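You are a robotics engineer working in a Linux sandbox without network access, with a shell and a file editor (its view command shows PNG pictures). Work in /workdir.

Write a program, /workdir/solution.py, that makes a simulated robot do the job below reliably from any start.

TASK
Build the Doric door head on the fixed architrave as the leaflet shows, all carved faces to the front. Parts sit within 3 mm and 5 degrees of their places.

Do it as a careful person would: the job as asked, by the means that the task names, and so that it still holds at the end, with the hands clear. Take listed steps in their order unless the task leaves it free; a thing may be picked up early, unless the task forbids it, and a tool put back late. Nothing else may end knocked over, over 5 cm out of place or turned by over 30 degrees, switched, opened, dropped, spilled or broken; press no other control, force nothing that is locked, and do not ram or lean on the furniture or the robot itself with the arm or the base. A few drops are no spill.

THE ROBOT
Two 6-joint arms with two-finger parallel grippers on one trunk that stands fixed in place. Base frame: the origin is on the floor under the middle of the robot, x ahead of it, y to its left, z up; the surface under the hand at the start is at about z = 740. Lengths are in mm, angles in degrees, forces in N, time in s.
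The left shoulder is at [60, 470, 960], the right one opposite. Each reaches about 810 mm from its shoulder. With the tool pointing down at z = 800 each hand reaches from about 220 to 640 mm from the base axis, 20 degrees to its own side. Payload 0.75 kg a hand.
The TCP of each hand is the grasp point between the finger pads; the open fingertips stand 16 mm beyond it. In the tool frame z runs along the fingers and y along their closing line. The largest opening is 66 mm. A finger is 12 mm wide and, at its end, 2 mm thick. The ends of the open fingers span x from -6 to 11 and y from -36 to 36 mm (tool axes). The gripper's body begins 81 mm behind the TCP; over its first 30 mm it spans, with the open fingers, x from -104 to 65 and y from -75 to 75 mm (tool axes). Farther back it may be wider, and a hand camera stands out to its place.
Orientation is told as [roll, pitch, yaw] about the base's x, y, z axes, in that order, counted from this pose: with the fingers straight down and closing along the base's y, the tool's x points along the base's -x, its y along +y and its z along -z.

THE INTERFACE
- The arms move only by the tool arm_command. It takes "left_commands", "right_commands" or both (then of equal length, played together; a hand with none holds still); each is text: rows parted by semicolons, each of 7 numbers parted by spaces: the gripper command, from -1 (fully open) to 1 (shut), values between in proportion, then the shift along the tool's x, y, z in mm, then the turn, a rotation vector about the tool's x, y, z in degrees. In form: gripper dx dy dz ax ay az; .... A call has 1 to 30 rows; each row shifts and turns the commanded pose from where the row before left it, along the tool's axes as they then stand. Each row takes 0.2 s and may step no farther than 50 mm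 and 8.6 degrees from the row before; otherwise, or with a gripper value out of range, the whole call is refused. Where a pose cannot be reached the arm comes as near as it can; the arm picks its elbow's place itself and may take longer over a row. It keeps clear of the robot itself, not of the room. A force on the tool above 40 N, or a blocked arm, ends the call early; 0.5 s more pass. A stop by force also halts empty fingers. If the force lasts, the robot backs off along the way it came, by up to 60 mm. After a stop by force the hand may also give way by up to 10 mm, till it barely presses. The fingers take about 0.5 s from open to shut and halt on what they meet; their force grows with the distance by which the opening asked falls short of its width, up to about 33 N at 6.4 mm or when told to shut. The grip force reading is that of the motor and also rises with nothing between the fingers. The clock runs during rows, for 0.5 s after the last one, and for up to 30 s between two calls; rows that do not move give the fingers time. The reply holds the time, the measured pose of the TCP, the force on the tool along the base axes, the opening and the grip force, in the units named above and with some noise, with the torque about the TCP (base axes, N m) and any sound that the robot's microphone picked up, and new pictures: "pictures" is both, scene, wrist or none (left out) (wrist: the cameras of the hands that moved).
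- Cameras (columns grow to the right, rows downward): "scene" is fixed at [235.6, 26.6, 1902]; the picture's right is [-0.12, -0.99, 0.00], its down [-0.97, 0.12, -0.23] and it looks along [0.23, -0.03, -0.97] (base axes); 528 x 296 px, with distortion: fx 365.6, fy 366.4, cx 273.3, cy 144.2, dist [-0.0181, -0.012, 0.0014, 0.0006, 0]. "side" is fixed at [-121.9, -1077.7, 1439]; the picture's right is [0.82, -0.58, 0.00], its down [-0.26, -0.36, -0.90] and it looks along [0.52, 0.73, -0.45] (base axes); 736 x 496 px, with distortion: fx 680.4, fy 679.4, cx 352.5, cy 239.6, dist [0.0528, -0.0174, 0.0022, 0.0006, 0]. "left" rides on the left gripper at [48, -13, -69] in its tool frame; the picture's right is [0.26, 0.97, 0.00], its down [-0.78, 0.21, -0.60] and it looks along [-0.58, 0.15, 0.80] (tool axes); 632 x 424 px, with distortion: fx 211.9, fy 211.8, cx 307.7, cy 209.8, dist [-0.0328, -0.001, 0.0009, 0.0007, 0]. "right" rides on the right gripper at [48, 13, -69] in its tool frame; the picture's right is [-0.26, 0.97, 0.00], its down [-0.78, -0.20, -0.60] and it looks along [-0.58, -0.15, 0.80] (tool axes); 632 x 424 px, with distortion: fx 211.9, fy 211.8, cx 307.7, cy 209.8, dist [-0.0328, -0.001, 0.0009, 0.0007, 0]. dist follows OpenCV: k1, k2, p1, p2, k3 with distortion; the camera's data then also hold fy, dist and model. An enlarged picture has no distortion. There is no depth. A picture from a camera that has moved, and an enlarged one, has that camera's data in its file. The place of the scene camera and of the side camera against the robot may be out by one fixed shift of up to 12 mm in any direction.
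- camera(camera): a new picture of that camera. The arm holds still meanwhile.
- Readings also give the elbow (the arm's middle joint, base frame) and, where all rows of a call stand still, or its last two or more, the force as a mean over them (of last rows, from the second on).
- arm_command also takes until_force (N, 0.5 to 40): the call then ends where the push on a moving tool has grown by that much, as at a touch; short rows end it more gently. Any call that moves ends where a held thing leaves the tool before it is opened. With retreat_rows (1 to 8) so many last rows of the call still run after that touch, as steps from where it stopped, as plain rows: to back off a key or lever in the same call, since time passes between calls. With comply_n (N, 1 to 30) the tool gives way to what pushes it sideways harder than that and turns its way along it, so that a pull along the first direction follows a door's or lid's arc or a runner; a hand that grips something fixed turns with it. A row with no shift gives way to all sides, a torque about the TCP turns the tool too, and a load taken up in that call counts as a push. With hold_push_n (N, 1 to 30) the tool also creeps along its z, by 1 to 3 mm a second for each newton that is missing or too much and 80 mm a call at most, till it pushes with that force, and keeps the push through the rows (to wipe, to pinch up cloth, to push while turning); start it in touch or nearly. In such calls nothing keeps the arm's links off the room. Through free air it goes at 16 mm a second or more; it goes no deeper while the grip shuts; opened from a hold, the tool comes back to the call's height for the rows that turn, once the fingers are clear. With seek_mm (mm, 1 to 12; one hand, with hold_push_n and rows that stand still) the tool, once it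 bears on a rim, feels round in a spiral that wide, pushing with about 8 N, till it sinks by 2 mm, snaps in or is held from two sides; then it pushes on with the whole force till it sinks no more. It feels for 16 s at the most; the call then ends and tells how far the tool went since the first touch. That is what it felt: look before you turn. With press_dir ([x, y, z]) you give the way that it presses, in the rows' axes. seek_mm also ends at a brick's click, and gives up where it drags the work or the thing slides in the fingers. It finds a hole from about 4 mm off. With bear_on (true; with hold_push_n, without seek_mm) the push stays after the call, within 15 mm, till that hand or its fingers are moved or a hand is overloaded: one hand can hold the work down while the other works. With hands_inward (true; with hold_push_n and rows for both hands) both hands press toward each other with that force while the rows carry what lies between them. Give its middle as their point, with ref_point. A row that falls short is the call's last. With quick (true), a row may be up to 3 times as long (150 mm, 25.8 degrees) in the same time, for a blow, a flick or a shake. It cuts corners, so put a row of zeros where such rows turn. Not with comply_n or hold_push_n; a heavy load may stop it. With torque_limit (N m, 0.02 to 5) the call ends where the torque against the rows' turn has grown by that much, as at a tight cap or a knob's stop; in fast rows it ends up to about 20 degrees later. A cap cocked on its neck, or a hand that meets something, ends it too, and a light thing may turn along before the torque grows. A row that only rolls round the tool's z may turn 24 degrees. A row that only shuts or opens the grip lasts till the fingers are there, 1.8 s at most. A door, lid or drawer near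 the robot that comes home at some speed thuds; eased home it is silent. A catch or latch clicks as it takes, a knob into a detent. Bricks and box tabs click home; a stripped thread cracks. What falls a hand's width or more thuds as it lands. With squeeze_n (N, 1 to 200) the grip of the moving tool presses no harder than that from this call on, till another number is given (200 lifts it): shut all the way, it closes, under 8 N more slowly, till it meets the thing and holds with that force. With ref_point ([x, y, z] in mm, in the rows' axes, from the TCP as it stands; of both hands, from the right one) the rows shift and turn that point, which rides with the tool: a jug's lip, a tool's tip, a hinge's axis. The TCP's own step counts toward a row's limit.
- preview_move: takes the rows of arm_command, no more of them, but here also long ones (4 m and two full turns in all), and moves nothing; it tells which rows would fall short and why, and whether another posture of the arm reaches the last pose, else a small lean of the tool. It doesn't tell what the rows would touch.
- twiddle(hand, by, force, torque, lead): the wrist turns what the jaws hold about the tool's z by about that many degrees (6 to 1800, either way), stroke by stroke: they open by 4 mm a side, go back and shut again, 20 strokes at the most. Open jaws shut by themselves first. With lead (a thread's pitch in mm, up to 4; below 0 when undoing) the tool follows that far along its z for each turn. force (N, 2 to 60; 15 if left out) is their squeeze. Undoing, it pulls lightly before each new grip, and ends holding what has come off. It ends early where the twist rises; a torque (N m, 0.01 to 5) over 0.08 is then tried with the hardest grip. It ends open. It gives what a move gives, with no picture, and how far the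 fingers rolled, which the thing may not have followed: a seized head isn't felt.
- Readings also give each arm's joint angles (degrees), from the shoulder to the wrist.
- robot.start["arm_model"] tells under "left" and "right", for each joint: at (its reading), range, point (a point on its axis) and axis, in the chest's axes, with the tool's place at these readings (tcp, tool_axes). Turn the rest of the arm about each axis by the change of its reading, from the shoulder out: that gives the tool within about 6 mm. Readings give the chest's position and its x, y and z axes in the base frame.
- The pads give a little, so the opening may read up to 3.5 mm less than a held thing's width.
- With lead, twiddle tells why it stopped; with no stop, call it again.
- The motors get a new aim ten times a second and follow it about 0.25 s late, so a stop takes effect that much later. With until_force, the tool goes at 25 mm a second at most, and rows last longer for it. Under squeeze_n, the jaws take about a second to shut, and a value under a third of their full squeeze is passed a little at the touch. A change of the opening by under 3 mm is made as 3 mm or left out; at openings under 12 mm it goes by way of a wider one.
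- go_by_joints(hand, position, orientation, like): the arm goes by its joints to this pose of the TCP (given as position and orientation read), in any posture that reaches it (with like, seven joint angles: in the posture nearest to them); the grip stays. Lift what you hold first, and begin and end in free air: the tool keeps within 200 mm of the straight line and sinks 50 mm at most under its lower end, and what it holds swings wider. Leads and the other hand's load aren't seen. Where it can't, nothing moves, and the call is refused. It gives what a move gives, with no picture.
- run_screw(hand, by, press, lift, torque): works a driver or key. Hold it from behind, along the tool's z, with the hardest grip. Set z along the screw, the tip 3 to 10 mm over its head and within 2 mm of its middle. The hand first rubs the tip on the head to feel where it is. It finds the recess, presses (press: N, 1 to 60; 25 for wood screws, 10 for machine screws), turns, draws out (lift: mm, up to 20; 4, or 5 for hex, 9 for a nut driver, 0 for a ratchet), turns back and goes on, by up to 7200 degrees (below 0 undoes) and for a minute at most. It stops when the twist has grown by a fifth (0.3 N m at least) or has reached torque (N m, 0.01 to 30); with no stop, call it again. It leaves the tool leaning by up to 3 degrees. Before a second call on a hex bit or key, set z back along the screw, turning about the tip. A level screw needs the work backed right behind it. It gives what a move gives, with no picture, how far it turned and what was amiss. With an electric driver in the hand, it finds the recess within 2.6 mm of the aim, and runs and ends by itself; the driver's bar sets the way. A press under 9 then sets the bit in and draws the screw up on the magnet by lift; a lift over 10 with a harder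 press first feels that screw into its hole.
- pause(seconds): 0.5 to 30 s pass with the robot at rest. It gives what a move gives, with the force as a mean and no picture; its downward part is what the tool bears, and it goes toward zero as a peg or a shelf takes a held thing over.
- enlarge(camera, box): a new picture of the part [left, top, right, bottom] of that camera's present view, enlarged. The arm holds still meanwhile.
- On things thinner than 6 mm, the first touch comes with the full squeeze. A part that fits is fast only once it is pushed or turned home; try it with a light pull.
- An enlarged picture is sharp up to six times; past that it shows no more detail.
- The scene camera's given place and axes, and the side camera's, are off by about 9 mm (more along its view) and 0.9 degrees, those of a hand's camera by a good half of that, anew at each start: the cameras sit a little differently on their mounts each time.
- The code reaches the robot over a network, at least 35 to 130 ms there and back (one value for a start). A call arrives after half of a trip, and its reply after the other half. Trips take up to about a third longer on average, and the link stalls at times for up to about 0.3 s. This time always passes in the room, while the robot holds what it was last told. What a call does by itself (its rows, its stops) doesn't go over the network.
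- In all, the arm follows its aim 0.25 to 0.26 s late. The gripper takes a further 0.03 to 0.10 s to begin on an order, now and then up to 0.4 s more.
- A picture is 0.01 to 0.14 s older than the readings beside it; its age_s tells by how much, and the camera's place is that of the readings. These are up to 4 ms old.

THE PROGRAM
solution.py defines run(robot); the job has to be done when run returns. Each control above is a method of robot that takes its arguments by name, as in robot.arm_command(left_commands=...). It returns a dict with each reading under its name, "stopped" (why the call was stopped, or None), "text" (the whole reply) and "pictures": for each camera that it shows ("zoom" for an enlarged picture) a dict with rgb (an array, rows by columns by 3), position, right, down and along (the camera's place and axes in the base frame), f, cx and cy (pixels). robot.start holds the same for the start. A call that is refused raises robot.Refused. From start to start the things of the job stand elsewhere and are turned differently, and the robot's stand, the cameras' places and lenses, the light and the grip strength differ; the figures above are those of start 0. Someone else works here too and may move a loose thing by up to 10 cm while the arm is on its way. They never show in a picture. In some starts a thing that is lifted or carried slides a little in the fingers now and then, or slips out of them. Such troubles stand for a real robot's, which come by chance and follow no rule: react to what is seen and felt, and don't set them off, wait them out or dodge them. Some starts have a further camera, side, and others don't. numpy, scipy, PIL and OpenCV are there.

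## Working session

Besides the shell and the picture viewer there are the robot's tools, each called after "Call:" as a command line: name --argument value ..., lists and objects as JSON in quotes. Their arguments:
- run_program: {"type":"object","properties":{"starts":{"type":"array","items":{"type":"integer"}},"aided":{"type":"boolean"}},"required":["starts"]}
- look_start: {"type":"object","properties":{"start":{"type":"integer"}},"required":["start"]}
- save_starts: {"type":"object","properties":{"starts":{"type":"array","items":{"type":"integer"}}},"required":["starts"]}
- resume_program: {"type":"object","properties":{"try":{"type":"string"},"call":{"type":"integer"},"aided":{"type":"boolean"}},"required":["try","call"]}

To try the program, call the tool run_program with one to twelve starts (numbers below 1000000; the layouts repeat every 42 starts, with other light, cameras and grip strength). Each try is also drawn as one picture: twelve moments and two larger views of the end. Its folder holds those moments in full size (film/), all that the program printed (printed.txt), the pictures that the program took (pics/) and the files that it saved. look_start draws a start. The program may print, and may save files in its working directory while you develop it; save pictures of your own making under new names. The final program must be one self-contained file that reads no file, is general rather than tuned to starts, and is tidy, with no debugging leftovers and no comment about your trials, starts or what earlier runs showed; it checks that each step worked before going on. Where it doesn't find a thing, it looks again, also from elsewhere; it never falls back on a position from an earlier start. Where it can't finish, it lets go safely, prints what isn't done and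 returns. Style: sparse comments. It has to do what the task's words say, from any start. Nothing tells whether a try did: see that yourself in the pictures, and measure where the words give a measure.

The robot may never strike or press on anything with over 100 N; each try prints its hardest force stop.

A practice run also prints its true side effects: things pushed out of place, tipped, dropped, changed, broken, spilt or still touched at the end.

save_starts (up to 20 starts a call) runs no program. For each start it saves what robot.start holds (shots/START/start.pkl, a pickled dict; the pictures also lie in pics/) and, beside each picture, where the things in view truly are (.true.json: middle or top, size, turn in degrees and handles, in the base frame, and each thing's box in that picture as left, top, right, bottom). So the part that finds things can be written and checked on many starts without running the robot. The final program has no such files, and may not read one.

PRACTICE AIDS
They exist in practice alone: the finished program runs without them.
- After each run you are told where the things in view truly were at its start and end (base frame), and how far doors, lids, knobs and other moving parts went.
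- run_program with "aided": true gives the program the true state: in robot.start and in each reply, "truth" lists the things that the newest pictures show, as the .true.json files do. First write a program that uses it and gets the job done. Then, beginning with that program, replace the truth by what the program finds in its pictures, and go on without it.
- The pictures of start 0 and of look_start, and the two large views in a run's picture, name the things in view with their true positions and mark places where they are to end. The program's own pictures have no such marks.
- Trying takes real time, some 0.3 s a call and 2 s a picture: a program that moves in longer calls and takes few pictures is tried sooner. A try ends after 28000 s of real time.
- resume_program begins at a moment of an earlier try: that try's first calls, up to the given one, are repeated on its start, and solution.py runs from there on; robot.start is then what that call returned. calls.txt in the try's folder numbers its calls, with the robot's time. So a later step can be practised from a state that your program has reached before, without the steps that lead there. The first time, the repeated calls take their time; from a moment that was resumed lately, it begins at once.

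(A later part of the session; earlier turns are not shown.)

```bash
cd /workdir; cat src/geometry.py src/shapes.py
```

```text
from itertools import product

import cv2
import numpy as np
from scipy.spatial import ConvexHull, cKDTree

RAD = np.pi / 180
DOWN = np.diag([-1.0, 1.0, -1.0])
UP = np.array([0.0, 0.0, 1.0])
TABLE_Z = 740.0


# ---------------------------------------------------------------- poses (4 x 4, mm and degrees)

def vec(*a):
    return np.array(a, float)


def norm(v, axis=-1):
    return np.linalg.norm(v, axis=axis)


def unit(v):
    return v / norm(v)[..., None]


def rot(v):
    return cv2.Rodrigues(np.asarray(v, float) * RAD)[0]


def rotvec(R):
    v = vec(R[2, 1] - R[1, 2], R[0, 2] - R[2, 0], R[1, 0] - R[0, 1]) / 2
    sin, cos = norm(v), (np.trace(R) - 1) / 2
    if cos < -0.999:
        return cv2.Rodrigues(np.ascontiguousarray(R))[0].ravel() / RAD
    return v * np.arctan2(sin, cos) / RAD / max(sin, 1e-12)


def rx(deg):
    return rot((deg, 0, 0))


def ry(deg):
    return rot((0, deg, 0))


def rz(deg):
    return rot((0, 0, deg))


def pose(R=None, p=(0, 0, 0)):
    T = np.eye(4)
    if R is not None:
        T[:3, :3] = R
    T[:3, 3] = p
    return T


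def at(x=0.0, y=0.0, z=0.0):
    return pose(None, (x, y, z))


def inv(T):
    return pose(T[:3, :3].T, -T[:3, :3].T @ T[:3, 3])


def apply(T, P):
    if T.ndim > 2:
        return P @ T[:, :3, :3].transpose(0, 2, 1) + T[:, None, :3, 3]
    return P @ T[:3, :3].T + T[:3, 3]


def raised(T, by):
    return at(z=by) @ T


def apart(A, B):
    return norm(A[:3, 3] - B[:3, 3]), norm(rotvec(A[:3, :3].T @ B[:3, :3]))


def blend(A, B, s):
    return pose(A[:3, :3] @ rot(s * rotvec(A[:3, :3].T @ B[:3, :3])), (1 - s) * A[:3, 3] + s * B[:3, 3])


def nudge(T, d, about):
    """T shifted by d[:3] and turned by d[3:] about a point."""
    R = rot(d[3:])
    return pose(R @ T[:3, :3], about + R @ (T[:3, 3] - about) + d[:3])


def offset(T, T0, about):
    """The nudge that takes T0 to T."""
    D = T @ inv(T0)
    return np.r_[apply(D, about) - about, rotvec(D[:3, :3])]


def spread(mm, deg):
    return np.diag(np.r_[np.broadcast_to(mm, 3), np.broadcast_to(deg, 3)] ** 2.0)


class Chain:
    """An arm's joints: azimuth, shoulder, elbow, forearm roll, wrist pitch, wrist roll."""
    UPPER, FORE, HAND, CRANK = 305.94, 300.0, 199.7, 11.31
    LOW = vec(-115, -90, 24, -150, 14, -165)
    HIGH = vec(115, 66, 160, 150, 118, 165)
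    FLANGE = np.array([[0, 0, 1.0], [0, 1, 0], [-1, 0, 0]])

    def __init__(self, shoulder):
        self.shoulder = shoulder

    def frames(self, q):
        R1 = rz(q[0])
        elbow = self.shoulder + R1 @ ry(q[1] + self.CRANK)[:, 2] * self.UPPER
        R3 = R1 @ ry(q[1] + q[2] - 90)
        wrist = elbow + R3[:, 0] * self.FORE
        R4 = R3 @ rx(q[3])
        R5 = R4 @ ry(q[4])
        T = pose(R5 @ rx(q[5]) @ self.FLANGE, wrist + R5[:, 0] * self.HAND)
        axes = np.array([UP, R1[:, 1], R1[:, 1], R3[:, 0], R4[:, 1], R5[:, 0]])
        return T, np.array([self.shoulder, self.shoulder, elbow, wrist, wrist, wrist]), axes

    def tool(self, q):
        return self.frames(q)[0]

    def jacobian(self, q, about):
        _, points, axes = self.frames(q)
        return np.vstack([np.cross(axes, about - points).T * RAD, axes.T])

    def joints(self, T):
        """The angles for one tool pose or for an array of them; out of reach, the arm is straight."""
        x, y, z = np.moveaxis(T[..., :3, 3] - T[..., :3, 2] * self.HAND - self.shoulder, -1, 0)
        azimuth = np.arctan2(y, x)
        bend = np.arccos(np.clip((x * x + y * y + z * z - self.UPPER ** 2 - self.FORE ** 2) / (2 * self.UPPER * self.FORE), -1, 1))
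        lean = np.arctan2(np.hypot(x, y), z) - np.arctan2(self.FORE * np.sin(bend), self.UPPER + self.FORE * np.cos(bend))
        out = np.stack([np.cos(azimuth), np.sin(azimuth), 0 * x], -1)
        along = out * np.sin(lean + bend)[..., None] + UP * np.cos(lean + bend)[..., None]
        across = np.cross(UP, out)
        M = np.stack([along, across, np.cross(along, across)], -2) @ T[..., :3, :3] @ self.FLANGE.T
        return np.stack([azimuth, lean - self.CRANK * RAD, bend + self.CRANK * RAD, np.arctan2(M[..., 1, 0], -M[..., 2, 0]),
                         np.arccos(np.clip(M[..., 0, 0], -1, 1)), np.arctan2(M[..., 0, 1], M[..., 0, 2])], -1) / RAD

    def allows(self, q, slack=0.0):
        return ((q > self.LOW - slack) & (q < self.HIGH + slack)).all(-1)
from geometry import *


# ---------------------------------------------------------------- part models (x across, front towards -y, z up)

TABLE, CREAM, TAN, BRICK, WALNUT, PAPER, ROBOT, UNKNOWN = range(8)
REDNESS = vec(0.0, 0.18, 0.28, 0.5, 0.41, 0.15, 0.0, 0.0)


def inset(poly, by):
    d = unit(np.roll(poly, -1, 0) - poly)
    n = np.c_[-d[:, 1], d[:, 0]]
    n *= np.sign((n * (poly.mean(0) - poly)).sum())
    m = np.roll(n, 1, 0)
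    return poly + by * (n + m) / (1 + (n * m).sum(1))[:, None]


def prism(poly, z0, z1, top=0.0, foot=0.0):
    poly = np.array(poly, float)
    rings = [(poly, z0 + foot), (poly, z1 - top)] + [(inset(poly, c), z) for c, z in ((foot, z0), (top, z1)) if c]
    return np.vstack([np.c_[ring, np.full(len(ring), z)] for ring, z in rings])


def box(x0, x1, y0, y1, z0, z1, top=0.0, foot=0.0):
    return prism([(x0, y0), (x1, y0), (x1, y1), (x0, y1)], z0, z1, top, foot)


def circle(x, y, r, n=12):
    a = np.arange(n) * 2 * np.pi / n
    return np.c_[x + r * np.cos(a), y + r * np.sin(a)]


def hull2(points):
    return cv2.convexHull(np.round(points).astype('i4'))


class Shape:
    """A union of convex pieces, with points along its creases."""

    def __init__(self, *groups, edges=True):
        self.pieces = [np.array(v, float) for _, pieces in groups for v in pieces]
        self.stuff = [stuff for stuff, pieces in groups for _ in pieces]
        hulls = [ConvexHull(v) for v in self.pieces]
        self.planes = [h.equations[np.unique(h.equations.round(4), axis=0, return_index=True)[1]].astype('f4')
                       for h in hulls]
        self.corners = np.vstack(self.pieces)
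        self.lo, self.hi = self.corners.min(0), self.corners.max(0)
        self.middle = (self.lo + self.hi) / 2
        if edges:
            self.trace(hulls)

    def depth(self, P):
        return np.min([(P @ p[:, :3].T + p[:, 3]).max(-1) for p in self.planes], 0)

    def trace(self, hulls):
        rows = []
        for h in hulls:
            for f, k in product(range(len(h.simplices)), range(3)):
                n1, n2 = h.equations[f, :3], h.equations[h.neighbors[f, k], :3]
                if h.neighbors[f, k] > f and n1 @ n2 < 0.9999:
                    a, b = h.points[np.delete(h.simplices[f], k)]
                    length = norm(b - a)
                    s = np.arange(int(length / (0.6 if length < 100 else 1.5)) + 1)
                    rows.append(np.c_[a + np.outer((s + 0.5) / len(s), b - a),
                                      np.tile([*unit(b - a), *n1, *n2, length / len(s)], (len(s), 1)),
                                      (s * 0.618034 + 0.37 * len(rows)) % 1])
        e = np.vstack(rows)
        u, v = e[:, 6:9], np.cross(e[:, 3:6], e[:, 6:9])
        solid = sum((self.depth(e[:, :3] + 0.1 * (np.cos(w) * u + np.sin(w) * v)) < 0).astype(int)
                    for w in (np.arange(24) + 0.5) * np.pi / 12)
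        smooth = (u * e[:, 9:12]).sum(1) > 0.82
        keep = np.where(smooth, solid <= 12, (np.abs(solid - 12) > 1) & (solid < 23))
        self.P, self.tangent, self.face1, self.face2 = np.split(e[keep, :12], 4, 1)
        self.share, self.lot, self.smooth = e[keep, 12], e[keep, 13], smooth[keep]

    def cast(self, origin, rays, reach, stuff):
        """Shortens `reach` along each ray to its first hit, noting what was hit."""
        with np.errstate(divide='ignore', invalid='ignore'):
            a, b = (self.lo - origin) / rays, (self.hi - origin) / rays
            near, far = np.minimum(a, b).max(1), np.maximum(a, b).min(1)
            some = np.flatnonzero((near <= far) & (far > 0) & (near < reach))
            if not len(some):
                return
            d, best, what = rays[some].astype('f4').T, reach[some], stuff[some]
            for p, m in zip(self.planes, self.stuff):
                slope = p[:, :3] @ d
                t = -(p[:, :3] @ origin + p[:, 3] + 0.02).astype('f4')[:, None] / slope
                near = np.where(slope < 0, t, -1e9).max(0)
                hit = (near < np.where(slope >= 0, t, 1e9).min(0)) & (near > 0) & (near < best)
                best[hit], what[hit] = near[hit], m
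            reach[some], stuff[some] = best, what


FRIEZE_Z, FRIEZE_H, BAND_H, SLOT_Z, CORONA_H = 57.0, 65.7, 35.0, 12.5, 17.0
BAND_Y, CORONA_Y, CROWN_Y = 0.0, -13.0, -5.0
TENONS = (-171.0, -57.0, 57.0, 171.0)
SLOTS = tuple(50.0 * (i - 3.5) for i in range(8))


def tenon(x, z):
    return box(x - 12, x + 12, -6, 6, z, z + 12, 1.5)


def pins(x, y, z):
    return [prism(circle(s * x, y, 4), z, z + 9, 1.5) for s in (-1, 1)]


def architrave():
    regulae = [box(x - 26, x + 26, -22.5, -19.25, 48.3, 50.8) for x in TENONS]
    return Shape((TAN, [box(-225, 225, -40.2, 40, 0, 16.8, 0.8)] + [tenon(x, FRIEZE_Z) for x in TENONS]),
                 (CREAM, [box(-199, 199, -19.25, 20, 16.8, 50.8), box(-204, 204, -25.1, 20, 50.8, FRIEZE_Z, 0.6)] + regulae))


def triglyph():
    h = FRIEZE_H
    bars = [prism([(a, -15.9), (a + 4.1, -20), (b - 4.1, -20), (b, -15.9)], 0, 56)
            for a, b in ((-26, -8.7), (-8.7, 8.7), (8.7, 26))]
    return Shape((BRICK, [box(-26, 26, 4.25, 20, 0, h), box(-19.65, 19.65, -4.25, 4.25, 0, h),
                          box(-26, 26, -15.9, -4.25, 0, h), box(-26, 26, -20, -15.9, 56, h), tenon(0, h)] + bars))


def panel():
    rosette = np.vstack([np.insert(circle(0, 32.5, r, 20), 1, y, 1) for r, y in ((22.4, -11), (19.8, -15.9))])
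    tongues = [box(a, b, -3.95, 3.95, 0, 65, 0.8, 0.8) for a, b in ((-36.9, -29), (29, 36.9))]
    return Shape((CREAM, [box(-30.55, 30.55, -11, 17.1, 0, 65, 0.8, 0.8), rosette] + tongues))


def band():
    pieces = [box(-205, 205, -11, 21, 0, BAND_H), box(-205, 205, -21, -11, 0, SLOT_Z)]
    for a, b in zip((None,) + SLOTS, SLOTS + (None,)):
        left = [(-205, -11), (-205, -21)] if a is None else [(a + 9.05, -11), (a + 5.9, -21)]
        right = [(205, -21), (205, -11)] if b is None else [(b - 5.9, -21), (b - 9.05, -11)]
        pieces.append(prism(left + right, SLOT_Z, BAND_H))
    return Shape((CREAM, pieces), (TAN, pins(150, 3, BAND_H)))


def dentil():
    tail = prism([(-5.2, -1), (5.2, -1), (8.55, 9.7), (-8.55, 9.7)], 0, 22.3, 0.8, 0.8)
    return Shape((WALNUT, [box(-14, 14, -17.8, 0, 0, 22.3, 0.8, 0.8), tail]))


def corona():
    return Shape((CREAM, [box(-212.5, 212.5, -29, 29, 0, CORONA_H, 0.8, 0.8)]), (TAN, pins(120, -4, CORONA_H)))


def crown():
    rings = [np.array([(x, y, z) for x in (e - 226.5, 226.5 - e) for y in (e - 28.5, 28.5)])
             for z, e in ((0, 13.5), (4, 13.2), (8, 12), (12, 9), (16, 3.5), (20, 0), (25, 0))]
    return Shape((BRICK, [np.vstack(rings[:2]), np.vstack(rings[1:3]), np.vstack(rings[2:])]))


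def leaflet():
    strips = [[(x, 19.1 * k + t - 95, 31.75 * k) for x in (-210, 210) for k in (i, i + 1) for t in (0, 4)] for i in range(8)]
    return Shape((PAPER, strips + [box(-210, 210, -95, 95, 0, 3)]))


SHAPES = {make.__name__: make() for make in (architrave, triglyph, panel, band, dentil, corona, crown, leaflet)}


class Body:
    def __init__(self, kind, T=None, shape=None):
        self.kind, self.T, self.shape = kind, T, shape or SHAPES[kind]
        self.seat, self.facing = None, 0.0

    @property
    def middle(self):
        return apply(self.T, self.shape.middle)

    def moved(self, T):
        return Body(self.kind, T, self.shape)


def cast(bodies, origin, rays):
    reach, stuff = np.full(len(rays), 5000.0), np.full(len(rays), UNKNOWN)
    down = rays[:, 2] < -0.05
    t = (TABLE_Z - origin[2]) / rays[down, 2]
    x, y, _ = (origin + rays[down] * t[:, None]).T
    reach[down] = t + 40
    stuff[down] = np.where((x > 200) & (x < 950) & (np.abs(y) < 570), TABLE, UNKNOWN)
    for b in bodies:
        R = b.T[:3, :3]
        b.shape.cast((origin - b.T[:3, 3]) @ R, rays @ R, reach, stuff)
    return reach, stuff


def finger(s):
    blade = [(x, s * y, z) for x in (-5, 11) for y, z in ((-1, 18), (4, 18))]
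    waist = [(x, s * y, -31) for x in (-26, 22) for y in (2, 20)]
    root = [(x, s * y, z) for x in (-30, 31) for y in (4, 29) for z in (-40, -56)]
    slide = box(-20, 22, min(4 * s, 29 * s), max(4 * s, 29 * s), -75, -50)
    return Shape((ROBOT, [blade + waist, waist + root, slide]), edges=False)


FINGERS = {s: finger(s) for s in (-1, 1)}


def fingers(tool, opening):
    return [Body('finger', tool @ at(y=s * opening / 2), shape) for s, shape in FINGERS.items()]
Body.__getstate__ = lambda b: {k: v for k, v in b.__dict__.items() if k != 'shape'}  #D
```

```bash
cd /workdir; cat src/vision.py
```

```text
from shapes import *


# ---------------------------------------------------------------- fitting the models to edges in pictures

def sample(image, where):
    where = where.astype('f4')
    return cv2.remap(image, where[..., 0], where[..., 1], cv2.INTER_LINEAR, borderMode=cv2.BORDER_REPLICATE)


def camera_pose(data):
    u, _, v = np.linalg.svd(np.array([data['right'], data['down'], data['along']]).T)
    return pose(u @ v, data['position'])


class Picture:
    def __init__(self, data):
        self.rgb, self.given = data['rgb'], camera_pose(data)
        self.size = np.array(self.rgb.shape[1::-1])
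        self.f, self.c = vec(data['f'], data.get('fy', data['f'])), vec(data['cx'], data['cy'])
        self.dist = np.zeros(5) if data.get('dist') is None else np.array(data['dist'], float)
        self.tone = cv2.GaussianBlur(np.sqrt(self.rgb.astype('f4') + 6), (0, 0), 0.8)
        self.gx, self.gy = (cv2.Scharr(self.tone, -1, a, b, scale=1 / 32) for a, b in ((1, 0), (0, 1)))
        self.red = 2 * np.log(self.tone[..., 0] / self.tone[..., 1])
        self.grain = max(0.025, float(np.median(norm(self.gx[::3, ::3]))))

    def project(self, Q):
        x, y = (Q[:, :2] / np.maximum(Q[:, 2:], 1.0)).T
        k1, k2, p1, p2, k3 = self.dist
        r = np.minimum(x * x + y * y, 1.3 * norm(self.c / self.f) ** 2)
        g = 1 + r * (k1 + r * (k2 + r * k3))
        return np.c_[x * g + 2 * p1 * x * y + p2 * (r + 2 * x * x), y * g + p1 * (r + 2 * y * y) + 2 * p2 * x * y] * self.f + self.c

    def inside(self, uv, border=3):
        return ((uv > border) & (uv < self.size - 1 - border)).all(1)


class Outline:
    """The edge points of some bodies that a picture should show."""

    def __init__(self, pic, C, bodies, others, spacing=4.0, most=400):
        self.pic, eye, parts = pic, C[:3, 3], []
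        for k, b in enumerate(bodies):
            s, M = b.shape, inv(C) @ b.T
            Q = apply(M, s.P)
            uv = pic.project(Q)
            step = norm(pic.project(Q + s.tangent @ M[:3, :3].T) - uv)
            view = s.P - inv(M)[:3, 3]
            rim = (view * s.face1).sum(1) * (view * s.face2).sum(1) < 0
            ok = (Q[:, 2] > 8) & pic.inside(uv) & (rim | ~s.smooth) & (step * Q[:, 2] > 0.15 * pic.f[0])
            share = step * s.share
            i = np.flatnonzero(ok & (s.lot < share / max(spacing, share[ok].sum() / (2.5 * most))))
            parts.append((np.full(len(i), k), s.P[i], s.tangent[i], apply(b.T, s.P[i]), s.tangent[i] @ b.T[:3, :3].T))
        who, P, tangent, X, t = (np.concatenate(c) for c in zip(*parts))
        rays, everything = unit(X - eye), list(bodies) + list(others)
        ok = cast(everything, eye, rays)[0] > norm(X - eye) - 0.4
        aside = unit(np.cross(t[ok], rays[ok])) * 2.5 / pic.f[0]
        sides = cast(everything, eye, np.vstack([rays[ok] - aside, rays[ok] + aside]))[1].reshape(2, -1)
        clear = (sides != ROBOT).all(0)
        ok[ok], sides = clear, sides[:, clear]
        self.who, self.P, self.tangent = who[ok], P[ok], tangent[ok]
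        self.known, self.step = (sides != UNKNOWN).all(0), REDNESS[sides[1]] - REDNESS[sides[0]]
        self.place(C, bodies)

    def place(self, C, bodies):
        T = (inv(C) @ np.array([b.T for b in bodies]))[self.who]
        self.Q = np.einsum('nij,nj->ni', T[:, :3, :3], self.P) + T[:, :3, 3]
        self.uv = self.pic.project(self.Q)
        t = self.pic.project(self.Q + 0.1 * np.einsum('nij,nj->ni', T[:, :3, :3], self.tangent)) - self.uv
        self.normal = np.c_[t[:, 1], -t[:, 0]] / (norm(t)[:, None] + 1e-12)

    def search(self, reach):
        """The best few picture edges across each point, and how well they suit it."""
        pic, n = self.pic, self.normal
        s = np.arange(-reach - 2, reach + 3)
        line = self.uv[:, None] + s[None, :, None] * n[:, None]
        t = 1.5 * np.c_[-n[:, 1], n[:, 0]][:, None]
        gx, gy = (sum(sample(g, line + k * t) for k in (-1, 0, 1)) / 3 for g in (pic.gx, pic.gy))
        nx, ny = n[:, 0, None, None], n[:, 1, None, None]
        across, along, red = norm(gx * nx + gy * ny), norm(gy * nx - gx * ny), sample(pic.red, line)
        a, m, b = across[:, 1:-3], across[:, 2:-2], across[:, 3:-1]
        peak = (m >= a) & (m > b) & (m > 2 * along[:, 2:-2]) & (m > 2 * pic.grain)
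        miss = (red[:, 4:] - red[:, :-4] - self.step[:, None]) / (0.11 + 0.3 * np.abs(self.step[:, None]))
        suits = np.where(self.known[:, None], 0.15 + 0.85 * np.exp(-0.5 * miss ** 2), 0.6)
        worth = peak * suits * m / (m + 5 * pic.grain)
        where = s[2:-2] + peak * 0.5 * (a - b) / np.minimum(a - 2 * m + b, -1e-9)
        top = np.argsort(-worth, 1)[:, :4]
        self.worth = np.take_along_axis(worth, top, 1)
        self.found = self.uv[:, None] + np.take_along_axis(where, top, 1)[..., None] * n[:, None]
        # parallel model edges close by compete for the same picture edge
        j = cKDTree(self.uv).query(self.uv, list(range(1, min(len(n), 12) + 1)))[1]
        to = self.uv[j] - self.uv[:, None]
        off = (to * n[:, None]).sum(2)
        beside = (np.abs((n[j] * n[:, None]).sum(2)) > 0.985) & (norm(to) < 20)
        self.rivals = np.c_[np.where(beside & (off < -0.5), off, -99).max(1), np.where(beside & (off > 0.5), off, 99).min(1)]

    def match(self, sigma):
        """Each point's distance to its edge and that match's weight."""
        d = ((self.found - self.uv[:, None]) * self.normal[:, None]).sum(2)
        near = np.exp(-0.5 * (d / sigma) ** 2)
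        rivals = np.exp(-0.5 * ((d[..., None] - self.rivals[:, None]) / sigma) ** 2).sum(2)
        p = self.worth * near
        own = p * near / (near + rivals + 1e-12)
        self.fit = p.max(1)
        return (own * d).sum(1) / (own.sum(1) + 1e-9), own.sum(1) / (p.sum(1) + 0.15)

    def pull(self):
        """Pixels along the normal per mm of motion, in the camera's axes."""
        n = self.normal * self.pic.f / self.Q[:, 2:]
        return np.c_[n, -(n * self.Q[:, :2]).sum(1) / self.Q[:, 2]]


class Fit:
    """Fits a camera's pose and those of some bodies to pictures taken from one place.

    `camera` and the values of `priors` are an expected pose and its covariance; bodies without one stay put.
    """

    def __init__(self, pics, C, camera, bodies, priors, others=(), sigmas=(2.5, 1.6, 1.0, 0.8), most=400):
        self.C, self.bodies = C, [b.moved(b.T) for b in bodies]
        for turn, sigma in enumerate(sigmas):
            if turn in (0, len(sigmas) // 2):
                self.outlines = [Outline(p, self.C, self.bodies, others, 4.0, most) for p in pics]
                self.outlines = [o for o in self.outlines if len(o.who)]
            for o in self.outlines:
                o.search(int(2.5 * sigma + 2))
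            for _ in range(4):
                self.improve(sigma, camera, [priors.get(b) for b in bodies])
        count, hits = np.zeros(len(bodies)), np.zeros(len(bodies))
        for o in self.outlines:
            o.match(0.9)
            count += np.bincount(o.who, minlength=len(bodies))
            hits += np.bincount(o.who, o.fit, len(bodies))
        self.score, self.support = hits.sum() / max(count.sum(), 1), hits.sum() - 0.2 * count.sum()
        self.T, self.count = {b: c.T for b, c in zip(bodies, self.bodies)}, dict(zip(bodies, count))
        self.scores = dict(zip(bodies, hits / np.maximum(count, 1)))

    def improve(self, sigma, camera, priors):
        free = [k for k, prior in enumerate(priors) if prior]
        poses = [self.C] + [self.bodies[k].T for k in free]
        middles = np.array([b.middle for b in self.bodies])
        pivots = [self.C[:3, 3]] + [middles[k] for k in free]
        H, g = np.zeros((6 * len(poses),) * 2), np.zeros(6 * len(poses))
        for o in self.outlines:
            d, w = o.match(sigma)
            pull, X = o.pull() @ self.C[:3, :3].T, apply(self.C, o.Q)
            own = np.c_[pull, np.cross(X - middles[o.who], pull) * RAD]
            J = np.hstack([-np.c_[pull, np.cross(X - pivots[0], pull) * RAD]] + [own * (o.who == k)[:, None] for k in free])
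            w = w / (2 * max(sigma, 1.0)) ** 2
            H += J.T @ (J * w[:, None])
            g += J.T @ (w * d)
        for i, (expected, cov) in enumerate([camera or (self.C, 1e-12 * np.eye(6))] + [priors[k] for k in free]):
            block, W = slice(6 * i, 6 * i + 6), np.linalg.inv(cov)
            H[block, block] += W
            g[block] -= W @ offset(poses[i], expected, pivots[i])
        self.cov = np.linalg.inv(H)
        poses = [nudge(T, d, about) for T, d, about in zip(poses, 1.2 * (self.cov @ g).reshape(-1, 6), pivots)]
        self.C = poses[0]
        for k, T in zip(free, poses[1:]):
            self.bodies[k].T = T
        for o in self.outlines:
            o.place(self.C, self.bodies)


def edge_maps(pic, blur, small):
    """Per edge direction: how much of an edge, and of a step in redness, lies near each pixel."""
    xx, xy, yy = ((a * b).sum(2) for a, b in ((pic.gx, pic.gx), (pic.gx, pic.gy), (pic.gy, pic.gy)))
    red_x, red_y = (cv2.Sobel(pic.red, -1, a, b, scale=1 / 8) for a, b in ((1, 0), (0, 1)))
    maps = []
    for w in np.arange(8, dtype='f4') * np.float32(np.pi / 8):
        c, s = np.cos(w), np.sin(w)
        power = np.maximum(c * c * xx + 2 * c * s * xy + s * s * yy, 0)
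        facing = np.square(np.square(power / (xx + yy + 1e-9)))
        both = np.dstack([facing * power / (power + (6 * pic.grain) ** 2), facing * (c * red_x + s * red_y)])
        both = cv2.resize(both, None, fx=1 / small, fy=1 / small, interpolation=cv2.INTER_AREA)
        edge, step = cv2.split(cv2.GaussianBlur(both, (0, 0), blur / small) * blur)
        maps.append(np.dstack([edge - cv2.blur(edge, (int(8 * blur / small) | 1,) * 2), np.clip(2.5 * step, -0.6, 0.6)]))
    return np.array(maps)


def rough_poses(pic, C, bodies, others, reach, rolls, backs, blur=3.0, keep=4):
    """Camera poses, panned by up to `reach` pixels, from which the bodies would look as pictured."""
    o = Outline(pic, C, bodies, others, 5.0, 120)
    if len(o.who) < 12:
        return []
    small = 2
    maps = edge_maps(pic, blur, small)
    some = np.random.default_rng(0).permutation(len(o.who))[:450]
    angle = np.round(np.arctan2(o.normal[some, 1], o.normal[some, 0]) / np.pi * 8).astype(int) % 16
    step = (o.step * o.known)[some] * np.where(angle < 8, 1, -1)
    Q, uv = o.Q[some], o.uv[some]
    z = unit(np.median(Q, 0))
    x = unit(np.cross([0, 1, 0], z))
    axes = np.array([x, np.cross(z, x), z])
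    slopes = [(pic.project(Q @ rot(0.1 * a).T) - uv) * 10 for a in axes] + [pic.project(Q + z) - uv]
    g = np.arange(-int(reach / blur), int(reach / blur) + 1) * blur / pic.f[0] / RAD
    pans = np.array([p for p in product(g, g) if np.hypot(*p) <= 1.05 * g[-1]])
    panned = (pans[:, :1, None] * slopes[0] + pans[:, 1:, None] * slopes[1]).astype('f4') / small
    h, w = maps.shape[1:3]
    found = []
    for roll, back in product(rolls, backs):
        u, v = (panned + ((uv + roll * slopes[2] + back * slopes[3] + 0.5) / small).astype('f4')).astype('i4').transpose(2, 0, 1)
        seen = (u >= 0) & (u < w) & (v >= 0) & (v < h)
        got = maps.reshape(-1, 2)[np.where(seen, (angle % 8 * h + v) * w + u, 0)]
        score = ((got[..., 0] + 3 * got[..., 1] * step) * seen).mean(1)
        found += [(score[i], *pans[i], roll, back) for i in np.argsort(-score)[:40]]
    best = []
    for f in np.array(sorted(found, reverse=True)):
        if len(best) < keep and all(norm(f[1:3] - other[1:3]) * RAD * pic.f[0] > 2.2 * blur for other in best):
            best.append(f)
    return [C @ inv(pose(rot(f[1:4] @ axes), f[4] * z)) for f in best]
```

```bash
cd /workdir; cat src/arms.py src/notes.py
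```

```text
from vision import *
from notes import *


# ---------------------------------------------------------------- the arms: calibration and control

class Setback(Exception):
    """A step didn't work; the state has to be looked at afresh."""


class Arm:
    """One arm. Its true tool pose is base * chain(readings + offsets), learnt from what its camera sees."""
    OPEN = 66.0
    FRICTION = vec(0.13, 0.84, 0.32, 0.18, 0.12, 0.11)
    # joint offsets, camera mount, base, and joint errors that hold only near one posture
    DOUBT = np.r_[1.2, 1.2, 1.2, 2, 2, 2.5, [5] * 3, [0.5] * 3, 16, 16, 2, 0.3, 0.3, 1, 0.05, 0.08, 0.1, 0.12, 0.12, 0.12]

    def __init__(self, name, start):
        self.name, self.side = name, 1 if name == 'left' else -1
        self.chain = Chain(vec(*start['arm_model'][name]['point'][1]) + np.round(start['chest position']))
        self.x, self.cov = np.zeros(24), np.diag(self.DOUBT ** 2)
        self.opening, self.known_aim, self.parked = self.OPEN, False, False
        self.held = self.hold = self.hold_cov = None
        self.q = self.aim = None
        self.read(start)
        self.lens = inv(self.chain.tool(self.q)) @ camera_pose(start['pictures'][name])
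        self.aim, self.bias, self.heading = self.q.copy(), np.zeros(6), np.zeros(6)

    def read(self, reply):
        roll, pitch, yaw = reply[self.name + '_orientation']
        q = self.chain.joints(pose(rz(yaw) @ ry(pitch) @ rx(roll) @ DOWN, reply[self.name + '_position']))
        if self.q is not None:
            self.forget(np.exp(-(np.abs(q - self.q).max() / 25) ** 2))
        self.q, self.gap, self.angles = q, reply[self.name + '_finger_gap'], reply[self.name + '_joint angles']

    def forget(self, keep):
        scale = np.r_[np.ones(18), np.full(6, keep)]
        self.x, self.cov = self.x * scale, self.cov * np.outer(scale, scale) + np.diag((1 - scale ** 2) * self.DOUBT ** 2)

    def base(self):
        return nudge(np.eye(4), self.x[12:18], self.chain.shoulder)

    def tool(self, q=None):
        return self.base() @ self.chain.tool((self.q if q is None else q) + self.x[:6] + self.x[18:])

    def joints(self, T):
        return self.chain.joints(inv(self.base()) @ T) - self.x[:6] - self.x[18:]

    def mount(self):
        return nudge(self.lens, self.x[6:12], self.lens[:3, 3])

    def expect(self, q):
        """The camera's pose at these readings, its covariance and its slope against the calibration."""
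        T = self.tool(q)
        C = T @ self.mount()
        J = self.chain.jacobian(q + self.x[:6], apply(inv(self.base()), C[:3, 3]))
        base = np.eye(6)
        base[:3, 3:] = np.cross(np.eye(3), C[:3, 3] - self.chain.shoulder).T * RAD
        H = np.hstack([J, np.kron(np.eye(2), T[:3, :3]), base, J])
        return C, H @ self.cov @ H.T + spread(0.15, 0.05), H

    def learn(self, q, seen, seen_cov):
        C, S, H = self.expect(q)
        gain = self.cov @ H.T @ np.linalg.inv(S)
        change = gain @ offset(seen, C, C[:3, 3])
        self.x = self.x + change
        self.cov = self.cov - gain @ (S - seen_cov) @ gain.T + np.diag((0.04 * change) ** 2 + (0.002 * self.DOUBT) ** 2)

    def sag(self, q):
        _, points, _ = self.chain.frames(q)
        elbow, wrist = norm((points[2:4] - points[0])[:, :2])
        return vec(0, -0.0013 * elbow - 0.0018 * wrist, -0.0017 * (wrist - elbow), 0, 0, 0)

    def lead(self, path):
        """The aims that draw the joints along a path against their friction."""
        aims, last = [], self.q.copy()
        for q in path:
            moves = np.abs(q - last) > 0.02
            self.heading = np.where(moves, np.sign(q - last), self.heading)
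            last = np.where(moves, q, last)
            aims.append(q + self.bias + self.sag(q) + self.heading * self.FRICTION)
        return aims

    def note_lag(self, share):
        """Whatever a joint trails its aim by, beyond its sag and friction, is put down to bias."""
        self.bias = self.bias + share * (self.aim - self.q - self.sag(self.q) - self.heading * self.FRICTION - self.bias)

    def correction(self, error, about, weights):
        """Joint changes for a small error; joints that would have to turn round are left out where they can be."""
        J, e = weights[:, None] * self.chain.jacobian(self.q, about), weights * error
        best = (e @ e, np.zeros(6))
        for used in product((0, 1), repeat=6):
            A = J * used
            d = np.linalg.solve(A.T @ A + 0.3 * np.eye(6), A.T @ e)
            slop = (0.03 + 0.15 * self.FRICTION * (d * self.heading < 0)) * norm(A, 0)
            cost = norm(A @ d - e) ** 2 + slop @ slop
            if cost < best[0]:
                best = (cost, d)
        return best[1]

    def rows(self, aims):
        rows, T = [], self.chain.tool(self.aim)
        for aim in aims:
            step = inv(T) @ self.chain.tool(aim)
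            T = T @ step
            rows.append(' '.join('%.4f' % v for v in (1 - 2 * self.opening / self.OPEN, *step[:3, 3], *rotvec(step[:3, :3]))))
        return ';'.join(rows)


class Arms:
    def __init__(self, robot):
        self.robot = robot
        self.both = [Arm(name, robot.start) for name in ('left', 'right')]

    def read(self, reply):
        for arm in self.both:
            arm.read(reply)
            if arm.held:
                arm.held.T = arm.tool() @ arm.hold
        return reply

    def take_aim(self, arm):
        """Makes the robot's commanded pose a known one again; for free air only."""
        if not arm.known_aim:
            aim = arm.q + arm.sag(arm.q)
            T = arm.chain.tool(aim)
            R = T[:3, :3] @ DOWN
            turns = vec(np.arctan2(R[2, 1], R[2, 2]), -np.arcsin(R[2, 0]), np.arctan2(R[1, 0], R[0, 0])) / RAD
            try:
                self.read(self.robot.go_by_joints(hand=arm.name, position=T[:3, 3].tolist(), orientation=turns.tolist(),
                                                  like=list(arm.angles)))
            except self.robot.Refused:
                return
            arm.aim, arm.bias, arm.heading, arm.known_aim = aim, np.zeros(6), np.zeros(6), True

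    def send(self, aims, rest=1, **options):
        """Plays equally long lists of joint aims, cut into rows that the robot takes."""
        paths = {arm: [arm.aim] for arm in aims}
        for step in zip(*aims.values()):
            n = 1
            for (arm, path), aim in zip(paths.items(), step):
                mm, deg = apart(arm.chain.tool(path[-1]), arm.chain.tool(aim))
                n = max(n, int(max(mm / 44, deg / 7.8, np.abs(aim - path[-1]).max() / 12)) + 1)
            for path, aim in zip(paths.values(), step):
                path += list(np.linspace(path[-1], aim, n + 1)[1:])
        paths = {arm: path[1:] + path[-1:] * rest for arm, path in paths.items()}
        for i in range(0, max(map(len, paths.values())), 30):
            rows = {arm.name + '_commands': arm.rows(path[i:i + 30]) for arm, path in paths.items()}
            reply = self.read(self.robot.arm_command(**rows, **options))
            for arm, path in paths.items():
                arm.aim = path[i:i + 30][-1]
            if reply['stopped']:
                for arm in paths:
                    arm.aim, arm.bias, arm.known_aim = arm.q + arm.sag(arm.q), np.zeros(6), False
                raise Setback('a move was stopped: %s' % reply['stopped'])

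    def follow(self, paths, rest=1, learn=1.0):
        self.send({arm: arm.lead(path) for arm, path in paths.items()}, rest)
        for arm in paths:
            arm.note_lag(learn)

    def glide(self, goals, step=12.0, **options):
        """Moves the tools along straight lines."""
        n = max(int(max(mm / step, deg / 6)) + 1 for mm, deg in (apart(arm.tool(), T) for arm, T in goals.items()))
        self.follow({arm: [arm.joints(blend(arm.tool(), T, (i + 1) / n)) for i in range(n)] for arm, T in goals.items()}, **options)

    def settle(self, goals, level, height, turn, points=None, tries=5):
        """Brings the tools to their goals within so many mm sideways and upwards and so many degrees."""
        weights = 1 / vec(level, level, height, turn, turn, turn)
        for attempt in range(tries + 1):
            paths = {}
            for arm, T in goals.items():
                about = apply(arm.tool(), points[arm] if points else vec(0, 0, 8))
                error = offset(T, arm.tool(), about)
                note('   settle', arm.name[0], error)  #D
                if norm(error[:2]) > level or abs(error[2]) > height or norm(error[3:]) > 1.5 * turn:
                    paths[arm] = [arm.q + 0.85 * arm.correction(error, about, weights)]
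            if not paths or attempt == tries:
                return not paths
            self.follow(paths)

    def grip(self, openings, wait=2):
        for arm, mm in openings.items():
            arm.opening = float(np.clip(mm, 0, arm.OPEN))
        self.send({arm: [arm.aim] for arm in openings}, wait)
import numpy as np,time
np.set_printoptions(suppress=True,precision=1,linewidth=200)
LOG={}
def note(*a):
    if 'f' in LOG: print(*[round(float(x),2) if isinstance(x,(float,np.floating)) else x for x in a],file=LOG['f'],flush=True)
def keep(*a,**k):
    if 'keep' in LOG: LOG['keep'](*a,**k)
```

```bash
cd /workdir; cat src/overhead.py src/planning.py
```

```text
from arms import *


# ---------------------------------------------------------------- the view from above

FAR_X, LEFT_Y, DEPTH = 1040, 700, 900


def overhead(robot, fix):
    """Enlarged scene pictures, stitched into a view straight down with one pixel to the millimetre."""
    data = robot.camera(camera='scene')['pictures']['scene']
    wide = Picture(data)
    C = fix @ wide.given
    x, y, height = C[:3, 3] - TABLE_Z * UP
    axes = np.array([[0, -1, 0], [-1, 0, 0], [0, 0, -1.0]])
    K = np.array([[height, 0, LEFT_Y - y], [0, height, FAR_X - x], [0, 0, 1]])
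    spots = np.array(list(product(range(200, 961, 20), range(-580, 581, 20), (TABLE_Z, TABLE_Z + 80))))
    uv = wide.project(apply(inv(C), spots))
    uv = uv[wide.inside(uv, 0)]
    tile, first = wide.size / 4, uv.min(0)
    views = [data]
    for cell in np.unique((uv - first) // (0.93 * tile), axis=0):
        corner = np.clip(first + 0.93 * tile * cell - 2, 0, wide.size - tile).astype(int)
        views.append(robot.enlarge(camera='scene', box=[*corner.tolist(), *(corner + tile).astype(int).tolist()])['pictures']['zoom'])
    rgb = np.zeros((DEPTH, 2 * LEFT_Y, 3), np.uint8)
    for v in views:
        k = np.array([[v['f'], 0, v['cx']], [0, v.get('fy', v['f']), v['cy']], [0, 0, 1]])
        warp = K @ axes @ (fix @ camera_pose(v))[:3, :3] @ np.linalg.inv(k)
        layer = cv2.warpPerspective(v['rgb'], warp, rgb.shape[1::-1], flags=cv2.INTER_CUBIC, borderMode=cv2.BORDER_REPLICATE)
        covers = cv2.warpPerspective(v['rgb'][..., 0] | 1, warp, rgb.shape[1::-1], flags=cv2.INTER_NEAREST) > 0
        gain = np.median((rgb[covers][::50] + 1.0) / (layer[covers][::50] + 1.0), 0) if v is not data and covers.any() else 0.8
        rgb[covers] = np.clip(layer[covers] * gain, 1, 255)
    return Picture(dict(rgb=rgb, f=height, cx=K[0, 2], cy=K[1, 2], position=C[:3, 3], right=axes[0], down=axes[1], along=axes[2]))


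RESTS = [np.eye(3), rx(90), rx(-90), rx(180), ry(90), ry(-90)]
TINTS = dict(leaflet=(0.06, 0.9), architrave=(0.08, 0.36), corona=(0.08, 0.3), band=(0.08, 0.3), crown=(0.3, 0.9),
             triglyph=(0.28, 0.9), panel=(0.07, 0.29), dentil=(0.24, 0.62))
LYING = spread((15, 15, 0.2), (0.2, 0.2, 15))


def laid(shape, R, spot):
    """The pose of a part turned by R that rests with its middle over a spot."""
    p = spot - R @ shape.middle
    p[2] = spot[2] - (shape.corners @ R[2]).min()
    return pose(R, p)


class TopView:
    """Finds parts in the view from above by their tint and outline; it works at half size."""

    def __init__(self, pic, C):
        self.pic, self.C = pic, C
        self.red = cv2.resize(pic.red - np.median(pic.red[150:750, 200:1200]), None, fx=0.5, fy=0.5, interpolation=cv2.INTER_AREA)
        green = ((np.abs(self.red) < 0.055) & (pic.rgb[::2, ::2, 1] > 0)).astype('u1')
        _, labels, stats, _ = cv2.connectedComponentsWithStats(cv2.morphologyEx(green, cv2.MORPH_OPEN, np.ones((9, 9))))
        table = cv2.minAreaRect(hull2(np.argwhere(labels == 1 + stats[1:, 4].argmax())[:, ::-1]))
        self.spare = cv2.fillConvexPoly(np.zeros(green.shape, 'f4'), hull2(cv2.boxPoints(table)), 1)
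        self.known = []

    def silhouette(self, body):
        uv = [(self.pic.project(apply(inv(self.C) @ body.T, piece)) - 0.5) / 2 for piece in body.shape.pieces]
        corner = np.floor(np.vstack(uv).min(0)).astype(int) - 3
        mask = np.zeros((np.ceil(np.vstack(uv).max(0)).astype(int) + 4 - corner)[::-1], 'u1')
        for points in uv:
            cv2.fillConvexPoly(mask, hull2(8 * (points - corner)), 1, shift=3)
        return mask, corner

    def claim(self, body):
        mask, corner = self.silhouette(body)
        self.spare *= 1 - cv2.warpAffine(cv2.dilate(mask, np.ones((3, 3))), np.c_[np.eye(2), corner], self.spare.shape[::-1])
        self.known.append(body)

    def tint(self, kind):
        lo, hi = TINTS[kind]
        return np.clip(np.minimum(self.red - lo, hi - self.red) / 0.03, -1, 1) * self.spare

    def slide(self, body, tint, reach):
        """The best place for a body within `reach` mm, and how well its silhouette suits there."""
        mask, corner = self.silhouette(body)
        ring = cv2.dilate(mask, np.ones((5, 5))) - mask
        pattern, r = (mask / mask.sum() - 0.6 * ring / ring.sum()).astype('f4'), int(reach / 2)
        window = cv2.warpAffine(tint, np.c_[np.eye(2), r - corner], (mask.shape[1] + 2 * r, mask.shape[0] + 2 * r))
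        _, score, _, (u, v) = cv2.minMaxLoc(cv2.matchTemplate(window, pattern, cv2.TM_CCORR))
        scale = 2 * (self.C[2, 3] - body.middle[2]) / self.pic.f[0]
        return score / 1.6, body.moved(at(scale * (r - v), scale * (r - u)) @ body.T)

    def refine(self, body, tint):
        if body.kind == 'leaflet':
            return self.slide(body, tint, 6)
        fit = Fit([self.pic], self.C, None, [body], {body: (body.T, LYING)}, self.known, (4, 3, 2, 1.2, 0.8, 0.8), 200)
        body = body.moved(fit.T[body])
        return max(self.slide(body, tint, 3)[0], 0) * fit.score, body

    def explain(self, kind, blob, tint, rests):
        """The pose of that kind of part that suits a blob best."""
        shape = SHAPES[kind]
        depth = cv2.distanceTransform(blob.astype('u1'), cv2.DIST_L2, 3)
        core = np.argwhere(depth > 0.75 * depth.max())
        v, u = core[norm(core - core.mean(0)).argmin()]
        ray = unit(self.C[:3, :3] @ np.r_[(vec(2 * u, 2 * v) - self.pic.c) / self.pic.f, 1])
        spot = self.C[:3, 3] + ray * (TABLE_Z + shape.middle[2] - self.C[2, 3]) / ray[2]
        spot[2], size = TABLE_Z, norm(shape.hi - shape.lo)
        yaws = np.arange(-105, -74, 1.5) if kind in ('leaflet', 'architrave') else np.arange(0, 360, 2.5 if size > 200 else 12)
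        tried = [self.slide(Body(kind, laid(shape, rz(yaw) @ R, spot)), tint, min(0.5 * size, 120)) for R in rests for yaw in yaws]
        tried.sort(key=lambda t: -t[0])
        picked = []
        for score, body in tried:
            if score > max(0.2, tried[0][0] - 0.2) and all(apart(body.T, other.T)[1] > 28 for other in picked):
                picked.append(body)
        results = [self.refine(self.slide(body, tint, 10)[1], tint) for body in picked[:4 + 4 * len(rests)]]
        return max(((score * (1 if body.T[2, 2] > 0.9 else 0.9), body) for score, body in results), default=(0, None), key=lambda r: r[0])

    def find(self, kind, count, tumbled=False):
        """Up to `count` parts of a kind among what is not yet claimed."""
        sizes = np.sort(SHAPES[kind].hi - SHAPES[kind].lo)
        rests = RESTS[:1 if not tumbled else 4 if sizes[2] > 200 else 6]
        found, results = [], {}
        while len(found) < count:
            tint = self.tint(kind)
            _, labels, stats, _ = cv2.connectedComponentsWithStats(cv2.morphologyEx((tint > 0).astype('u1'), cv2.MORPH_OPEN, np.ones((4, 4))))
            blobs = {tuple(s): labels == i for i, s in enumerate(stats) if i and 4 * s[4] > 0.3 * sizes[0] * sizes[2 if sizes[2] > 200 else 1]}
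            results = {key: results.get(key) or self.explain(kind, blob, tint, rests) for key, blob in blobs.items()}
            score, body = max(results.values(), default=(0, None), key=lambda r: r[0])
            if score < 0.1:
                break
            note('  found', kind, score, body.middle, rotvec(body.T[:3, :3]))  #D
            self.claim(body)
            found.append(body)
            results = {key: r for key, r in results.items() if r[1] is None or norm(r[1].middle - body.middle) > 2 * sizes[2]}
        return found
from overhead import *


# ---------------------------------------------------------------- room for the hand

def lattice(xs, ys, zs):
    return np.array(list(product(xs, ys, zs)), float)


def finger_points():
    points = []
    for z in (16, 12, 8, 3, -3, -10, -18, -27, -36, -45, -58):
        s = min((16 - z) / 60, 1)
        xs = np.linspace(-4 - 24 * s, 10 + 18 * s, 3 + int(4 * s))
        points += [(x, 0, z) for x in xs] + [(x, 2 + 24 * s, z) for x in xs[::2]]
    return np.array(points)


FINGER = finger_points()
PALM = np.vstack([lattice(np.linspace(-36, 30, 6), np.linspace(-78, 78, 12), [-69]), lattice([-36, 30], np.linspace(-78, 78, 9), [-102]),
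                  lattice([35, 48, 62], [-27, -13, 0, 13, 27], [-68, -80, -93]),
                  lattice(np.linspace(-119, -59, 5), [-24, -8, 8, 24], [-87, -137]), lattice([-119], [-24, 0, 24], [-112]),
                  *(np.c_[circle(0, 0, 42, 10), np.full(10, z)] for z in (-125, -160, -200, -240))])
PAD = vec(2, 0, 8)


def hand_points(opening):
    one = FINGER + (0, opening / 2, 0)
    return np.vstack([one, one * (1, -1, 1), PALM])


class Obstacles:
    """Upright boxes over the footprints of things; all that lies under a top counts as solid."""

    def __init__(self, bodies, fixtures=()):
        rows = []
        for corners in [apply(b.T, piece) for b in bodies for piece in b.shape.pieces] + list(fixtures):
            (x, y), (a, b), turn = cv2.minAreaRect(corners[:, :2].astype('f4'))
            rows.append((x, y, a / 2, b / 2, np.cos(turn * RAD), np.sin(turn * RAD), corners[:, 2].max()))
        self.boxes = np.array(rows, 'f4').reshape(-1, 7)

    def plus(self, bodies):
        more = Obstacles(bodies)
        more.boxes = np.vstack([self.boxes, more.boxes])
        return more

    def clearance(self, P, most=30.0):
        """The least distance of each set of points (..., n, 3) from the boxes."""
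        flat = P.reshape(-1, 3).astype('f4')
        best = np.full(len(flat), most, 'f4')
        lo, hi = flat.min(0) - most, flat.max(0) + most
        for x, y, a, b, c, s, top in self.boxes:
            wx, wy = abs(c) * a + abs(s) * b, abs(s) * a + abs(c) * b
            if top > lo[2] and x + wx > lo[0] and x - wx < hi[0] and y + wy > lo[1] and y - wy < hi[1]:
                i = np.flatnonzero(flat[:, 2] < top + most)
                dx, dy, dz = flat[i, 0] - x, flat[i, 1] - y, flat[i, 2] - top
                d = np.array([np.abs(c * dx + s * dy) - a, np.abs(c * dy - s * dx) - b, dz])
                best[i] = np.minimum(best[i], np.sqrt((np.maximum(d, 0) ** 2).sum(0)) + np.minimum(d.max(0), 0))
        return best.reshape(P.shape[:-1]).min(-1)


# ---------------------------------------------------------------- grasps

class Grasps:
    """Tool poses in a part's frame, made from pinches: closing axis, width, pad centres, risk, approach angles."""

    def __init__(self, *pinches, play=6.0):
        rows = []
        for axis, width, centres, risk, angles in pinches:
            e = np.eye(3)[axis]
            start = -UP if axis < 2 else vec(0, 1, 0)
            for centre, angle, flip in product(centres, angles, (1, -1)):
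                z = rot(angle * e) @ start
                T = pose(np.array([np.cross(flip * e, z), flip * e, z]).T, centre) @ at(*-PAD)
                rows.append((T, width, min(width + 2 * play, Arm.OPEN), risk))
        self.T, self.width, self.opening, self.risk = (np.array(c) for c in zip(*rows))
        self.points = np.array([apply(T, hand_points(opening)) for T, _, opening, _ in rows], 'f4')

    def costs(self, arm, T, obstacles, lift=0.0, among=True):
        """How awkward each grasp is for a part at T that is also to be held `lift` mm higher."""
        tools = T @ self.T
        q = np.array([arm.joints(raised(tools, h)) for h in (0, lift)])
        i = np.flatnonzero(arm.chain.allows(q).all(0) & (tools[:, 2, 2] < -0.2) & among)
        cost = np.full(len(tools), np.inf)
        i = i[(self.points[i] @ T[2, :3]).min(1) + T[2, 3] > TABLE_Z + 1.8]
        if len(i):
            P, q = apply(T, self.points[i]), q[:, i]
            split = 2 * len(FINGER)
            room = np.minimum(obstacles.clearance(P[:, :split], 10), 0.6 * obstacles.clearance(P[:, split:], 16))
            strain = (np.maximum(55 - q[..., 2].min(0), 0) / 12) ** 2 + np.maximum(25 - q[..., 4].min(0), 0) / 6
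            strain += np.maximum(np.abs(q[0, :, 5]) - 110, 0) / 60 + np.maximum(np.abs(q[0, :, 3]) - 90, 0) / 30
            cost[i] = np.where(room > 1.1, self.risk[i] + strain + 1.5 * (1 + tools[i, 2, 2]) + 5 / np.maximum(room, 1), np.inf)
        return cost


ROUND, TILTS = np.arange(0, 360, 10), np.arange(-60, 61, 5)
BOARD_PINCH = dict(band=(42, 0, 28), corona=(58, 0, 13.5), crown=(57, 0, 20))
GRASPS = dict(
    triglyph=Grasps((0, 52, [(0, -7, 53), (0, 7, 53)], 0.3, ROUND), (0, 52, [(0, 0, 33)], 0.6, ROUND),
                    (1, 40, [(0, 0, 53), (0, 0, 33)], 0.3, ROUND), (1, 40, [(-15, 0, 53), (15, 0, 53)], 0.6, TILTS)),
    panel=Grasps((1, 28.1, [(x, 3.05, 57.5) for x in (-23, 23)], 0.6, TILTS), (1, 33, [(0, 0.6, 50), (0, 0.6, 32.5)], 1.0, ROUND),
                 (0, 61.1, [(0, -15.8, 52)], 1.5, np.arange(40, 76, 5)), (0, 61.1, [(0, 15, 32.5), (0, -15.8, 32.5)], 3.0, ROUND)),
    dentil=Grasps((0, 28, [(0, -13, 15)], 0, np.arange(-60, 66, 5)), (0, 28, [(0, -4, 11)], 0.7, ROUND),
                  (1, 27.5, [(0, -4.05, 15), (0, -4.05, 11)], 0.7, ROUND), (2, 22.3, [(0, -7, 11.15), (0, -3, 11.15)], 0.7, ROUND), play=5.0))
END_GRASPS = {}
for name, (wide, y, z) in BOARD_PINCH.items():
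    half = SHAPES[name].hi[0]
    GRASPS[name] = Grasps(*((1, wide, [(x, y, z)], (x / 20) ** 2, TILTS) for x in (-45, -30, -15, 0, 15, 30, 45)))
    END_GRASPS[name] = Grasps((1, wide, [(s * (half - d), y, z) for s in (-1, 1) for d in (18, 35, 55)], 0, TILTS))


# ---------------------------------------------------------------- paths

def ease(t):
    t = np.clip(t, 0, 1)
    return t * t * (3 - 2 * t)


def lifted(arm, T, by):
    """The tool so much higher, and drawn in as far as its reach then demands."""
    wrist = T[:3, 3] - T[:3, 2] * Chain.HAND - apply(arm.base(), arm.chain.shoulder)
    out = np.sqrt(max(max(norm(wrist), 585) ** 2 - (wrist[2] + by) ** 2, 1))
    return at(*wrist[:2] * min(out / norm(wrist[:2]) - 1, 0), by) @ T


def route(arm, start, end, obstacles, points, level=False):
    """A joint path that rises as little as it needs to keep the points (tool frame) clear; None if there is none."""
    t = np.linspace(0, 1, 41)
    s, rise = ease((t - 0.12) / 0.76), ease(t / 0.3) * ease((1 - t) / 0.3)
    by_joints = [arm.tool(start + k * (end - start)) for k in s]
    upright = [pose(blend(by_joints[0], by_joints[-1], k)[:3, :3], T[:3, 3]) for k, T in zip(s, by_joints)]
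    for plain, height in product([upright, by_joints][not level:], (0, 15, 30, 50, 75, 100, 130, 165, 200)):
        tools = np.array([lifted(arm, T, height * h) for T, h in zip(plain, rise)])
        q = arm.joints(tools)
        if np.abs(np.diff(q, axis=0)).max() > 25 or not arm.chain.allows(q[4:-4], 8).all():
            continue
        P = apply(tools, points)
        room = np.minimum(obstacles.clearance(P), P[..., 2].min(1) - TABLE_Z)
        gone = [norm(P - P[i]).mean(1) for i in (0, -1)]
        if (room > np.minimum(20, np.minimum(room[0] + 0.15 * gone[0], room[-1] + 0.15 * gone[1]) - 2)).all():
            pace = np.maximum(norm(np.diff(P, axis=0)).max(1) / np.clip(12 + 0.4 * np.minimum(*gone)[1:], 0, 44), np.abs(np.diff(q, axis=0)).max(1) / 10)
            clock = np.r_[0, np.cumsum(pace + 1e-6)]
            ticks = np.linspace(0, clock[-1], int(clock[-1]) + 2)[1:]
            return list(np.array([np.interp(ticks, clock, joint) for joint in q.T]).T)
        if height in (0, 200): note('   route room', height, room[::3]) if LOG.get('route') else 0  #D
    return None
```

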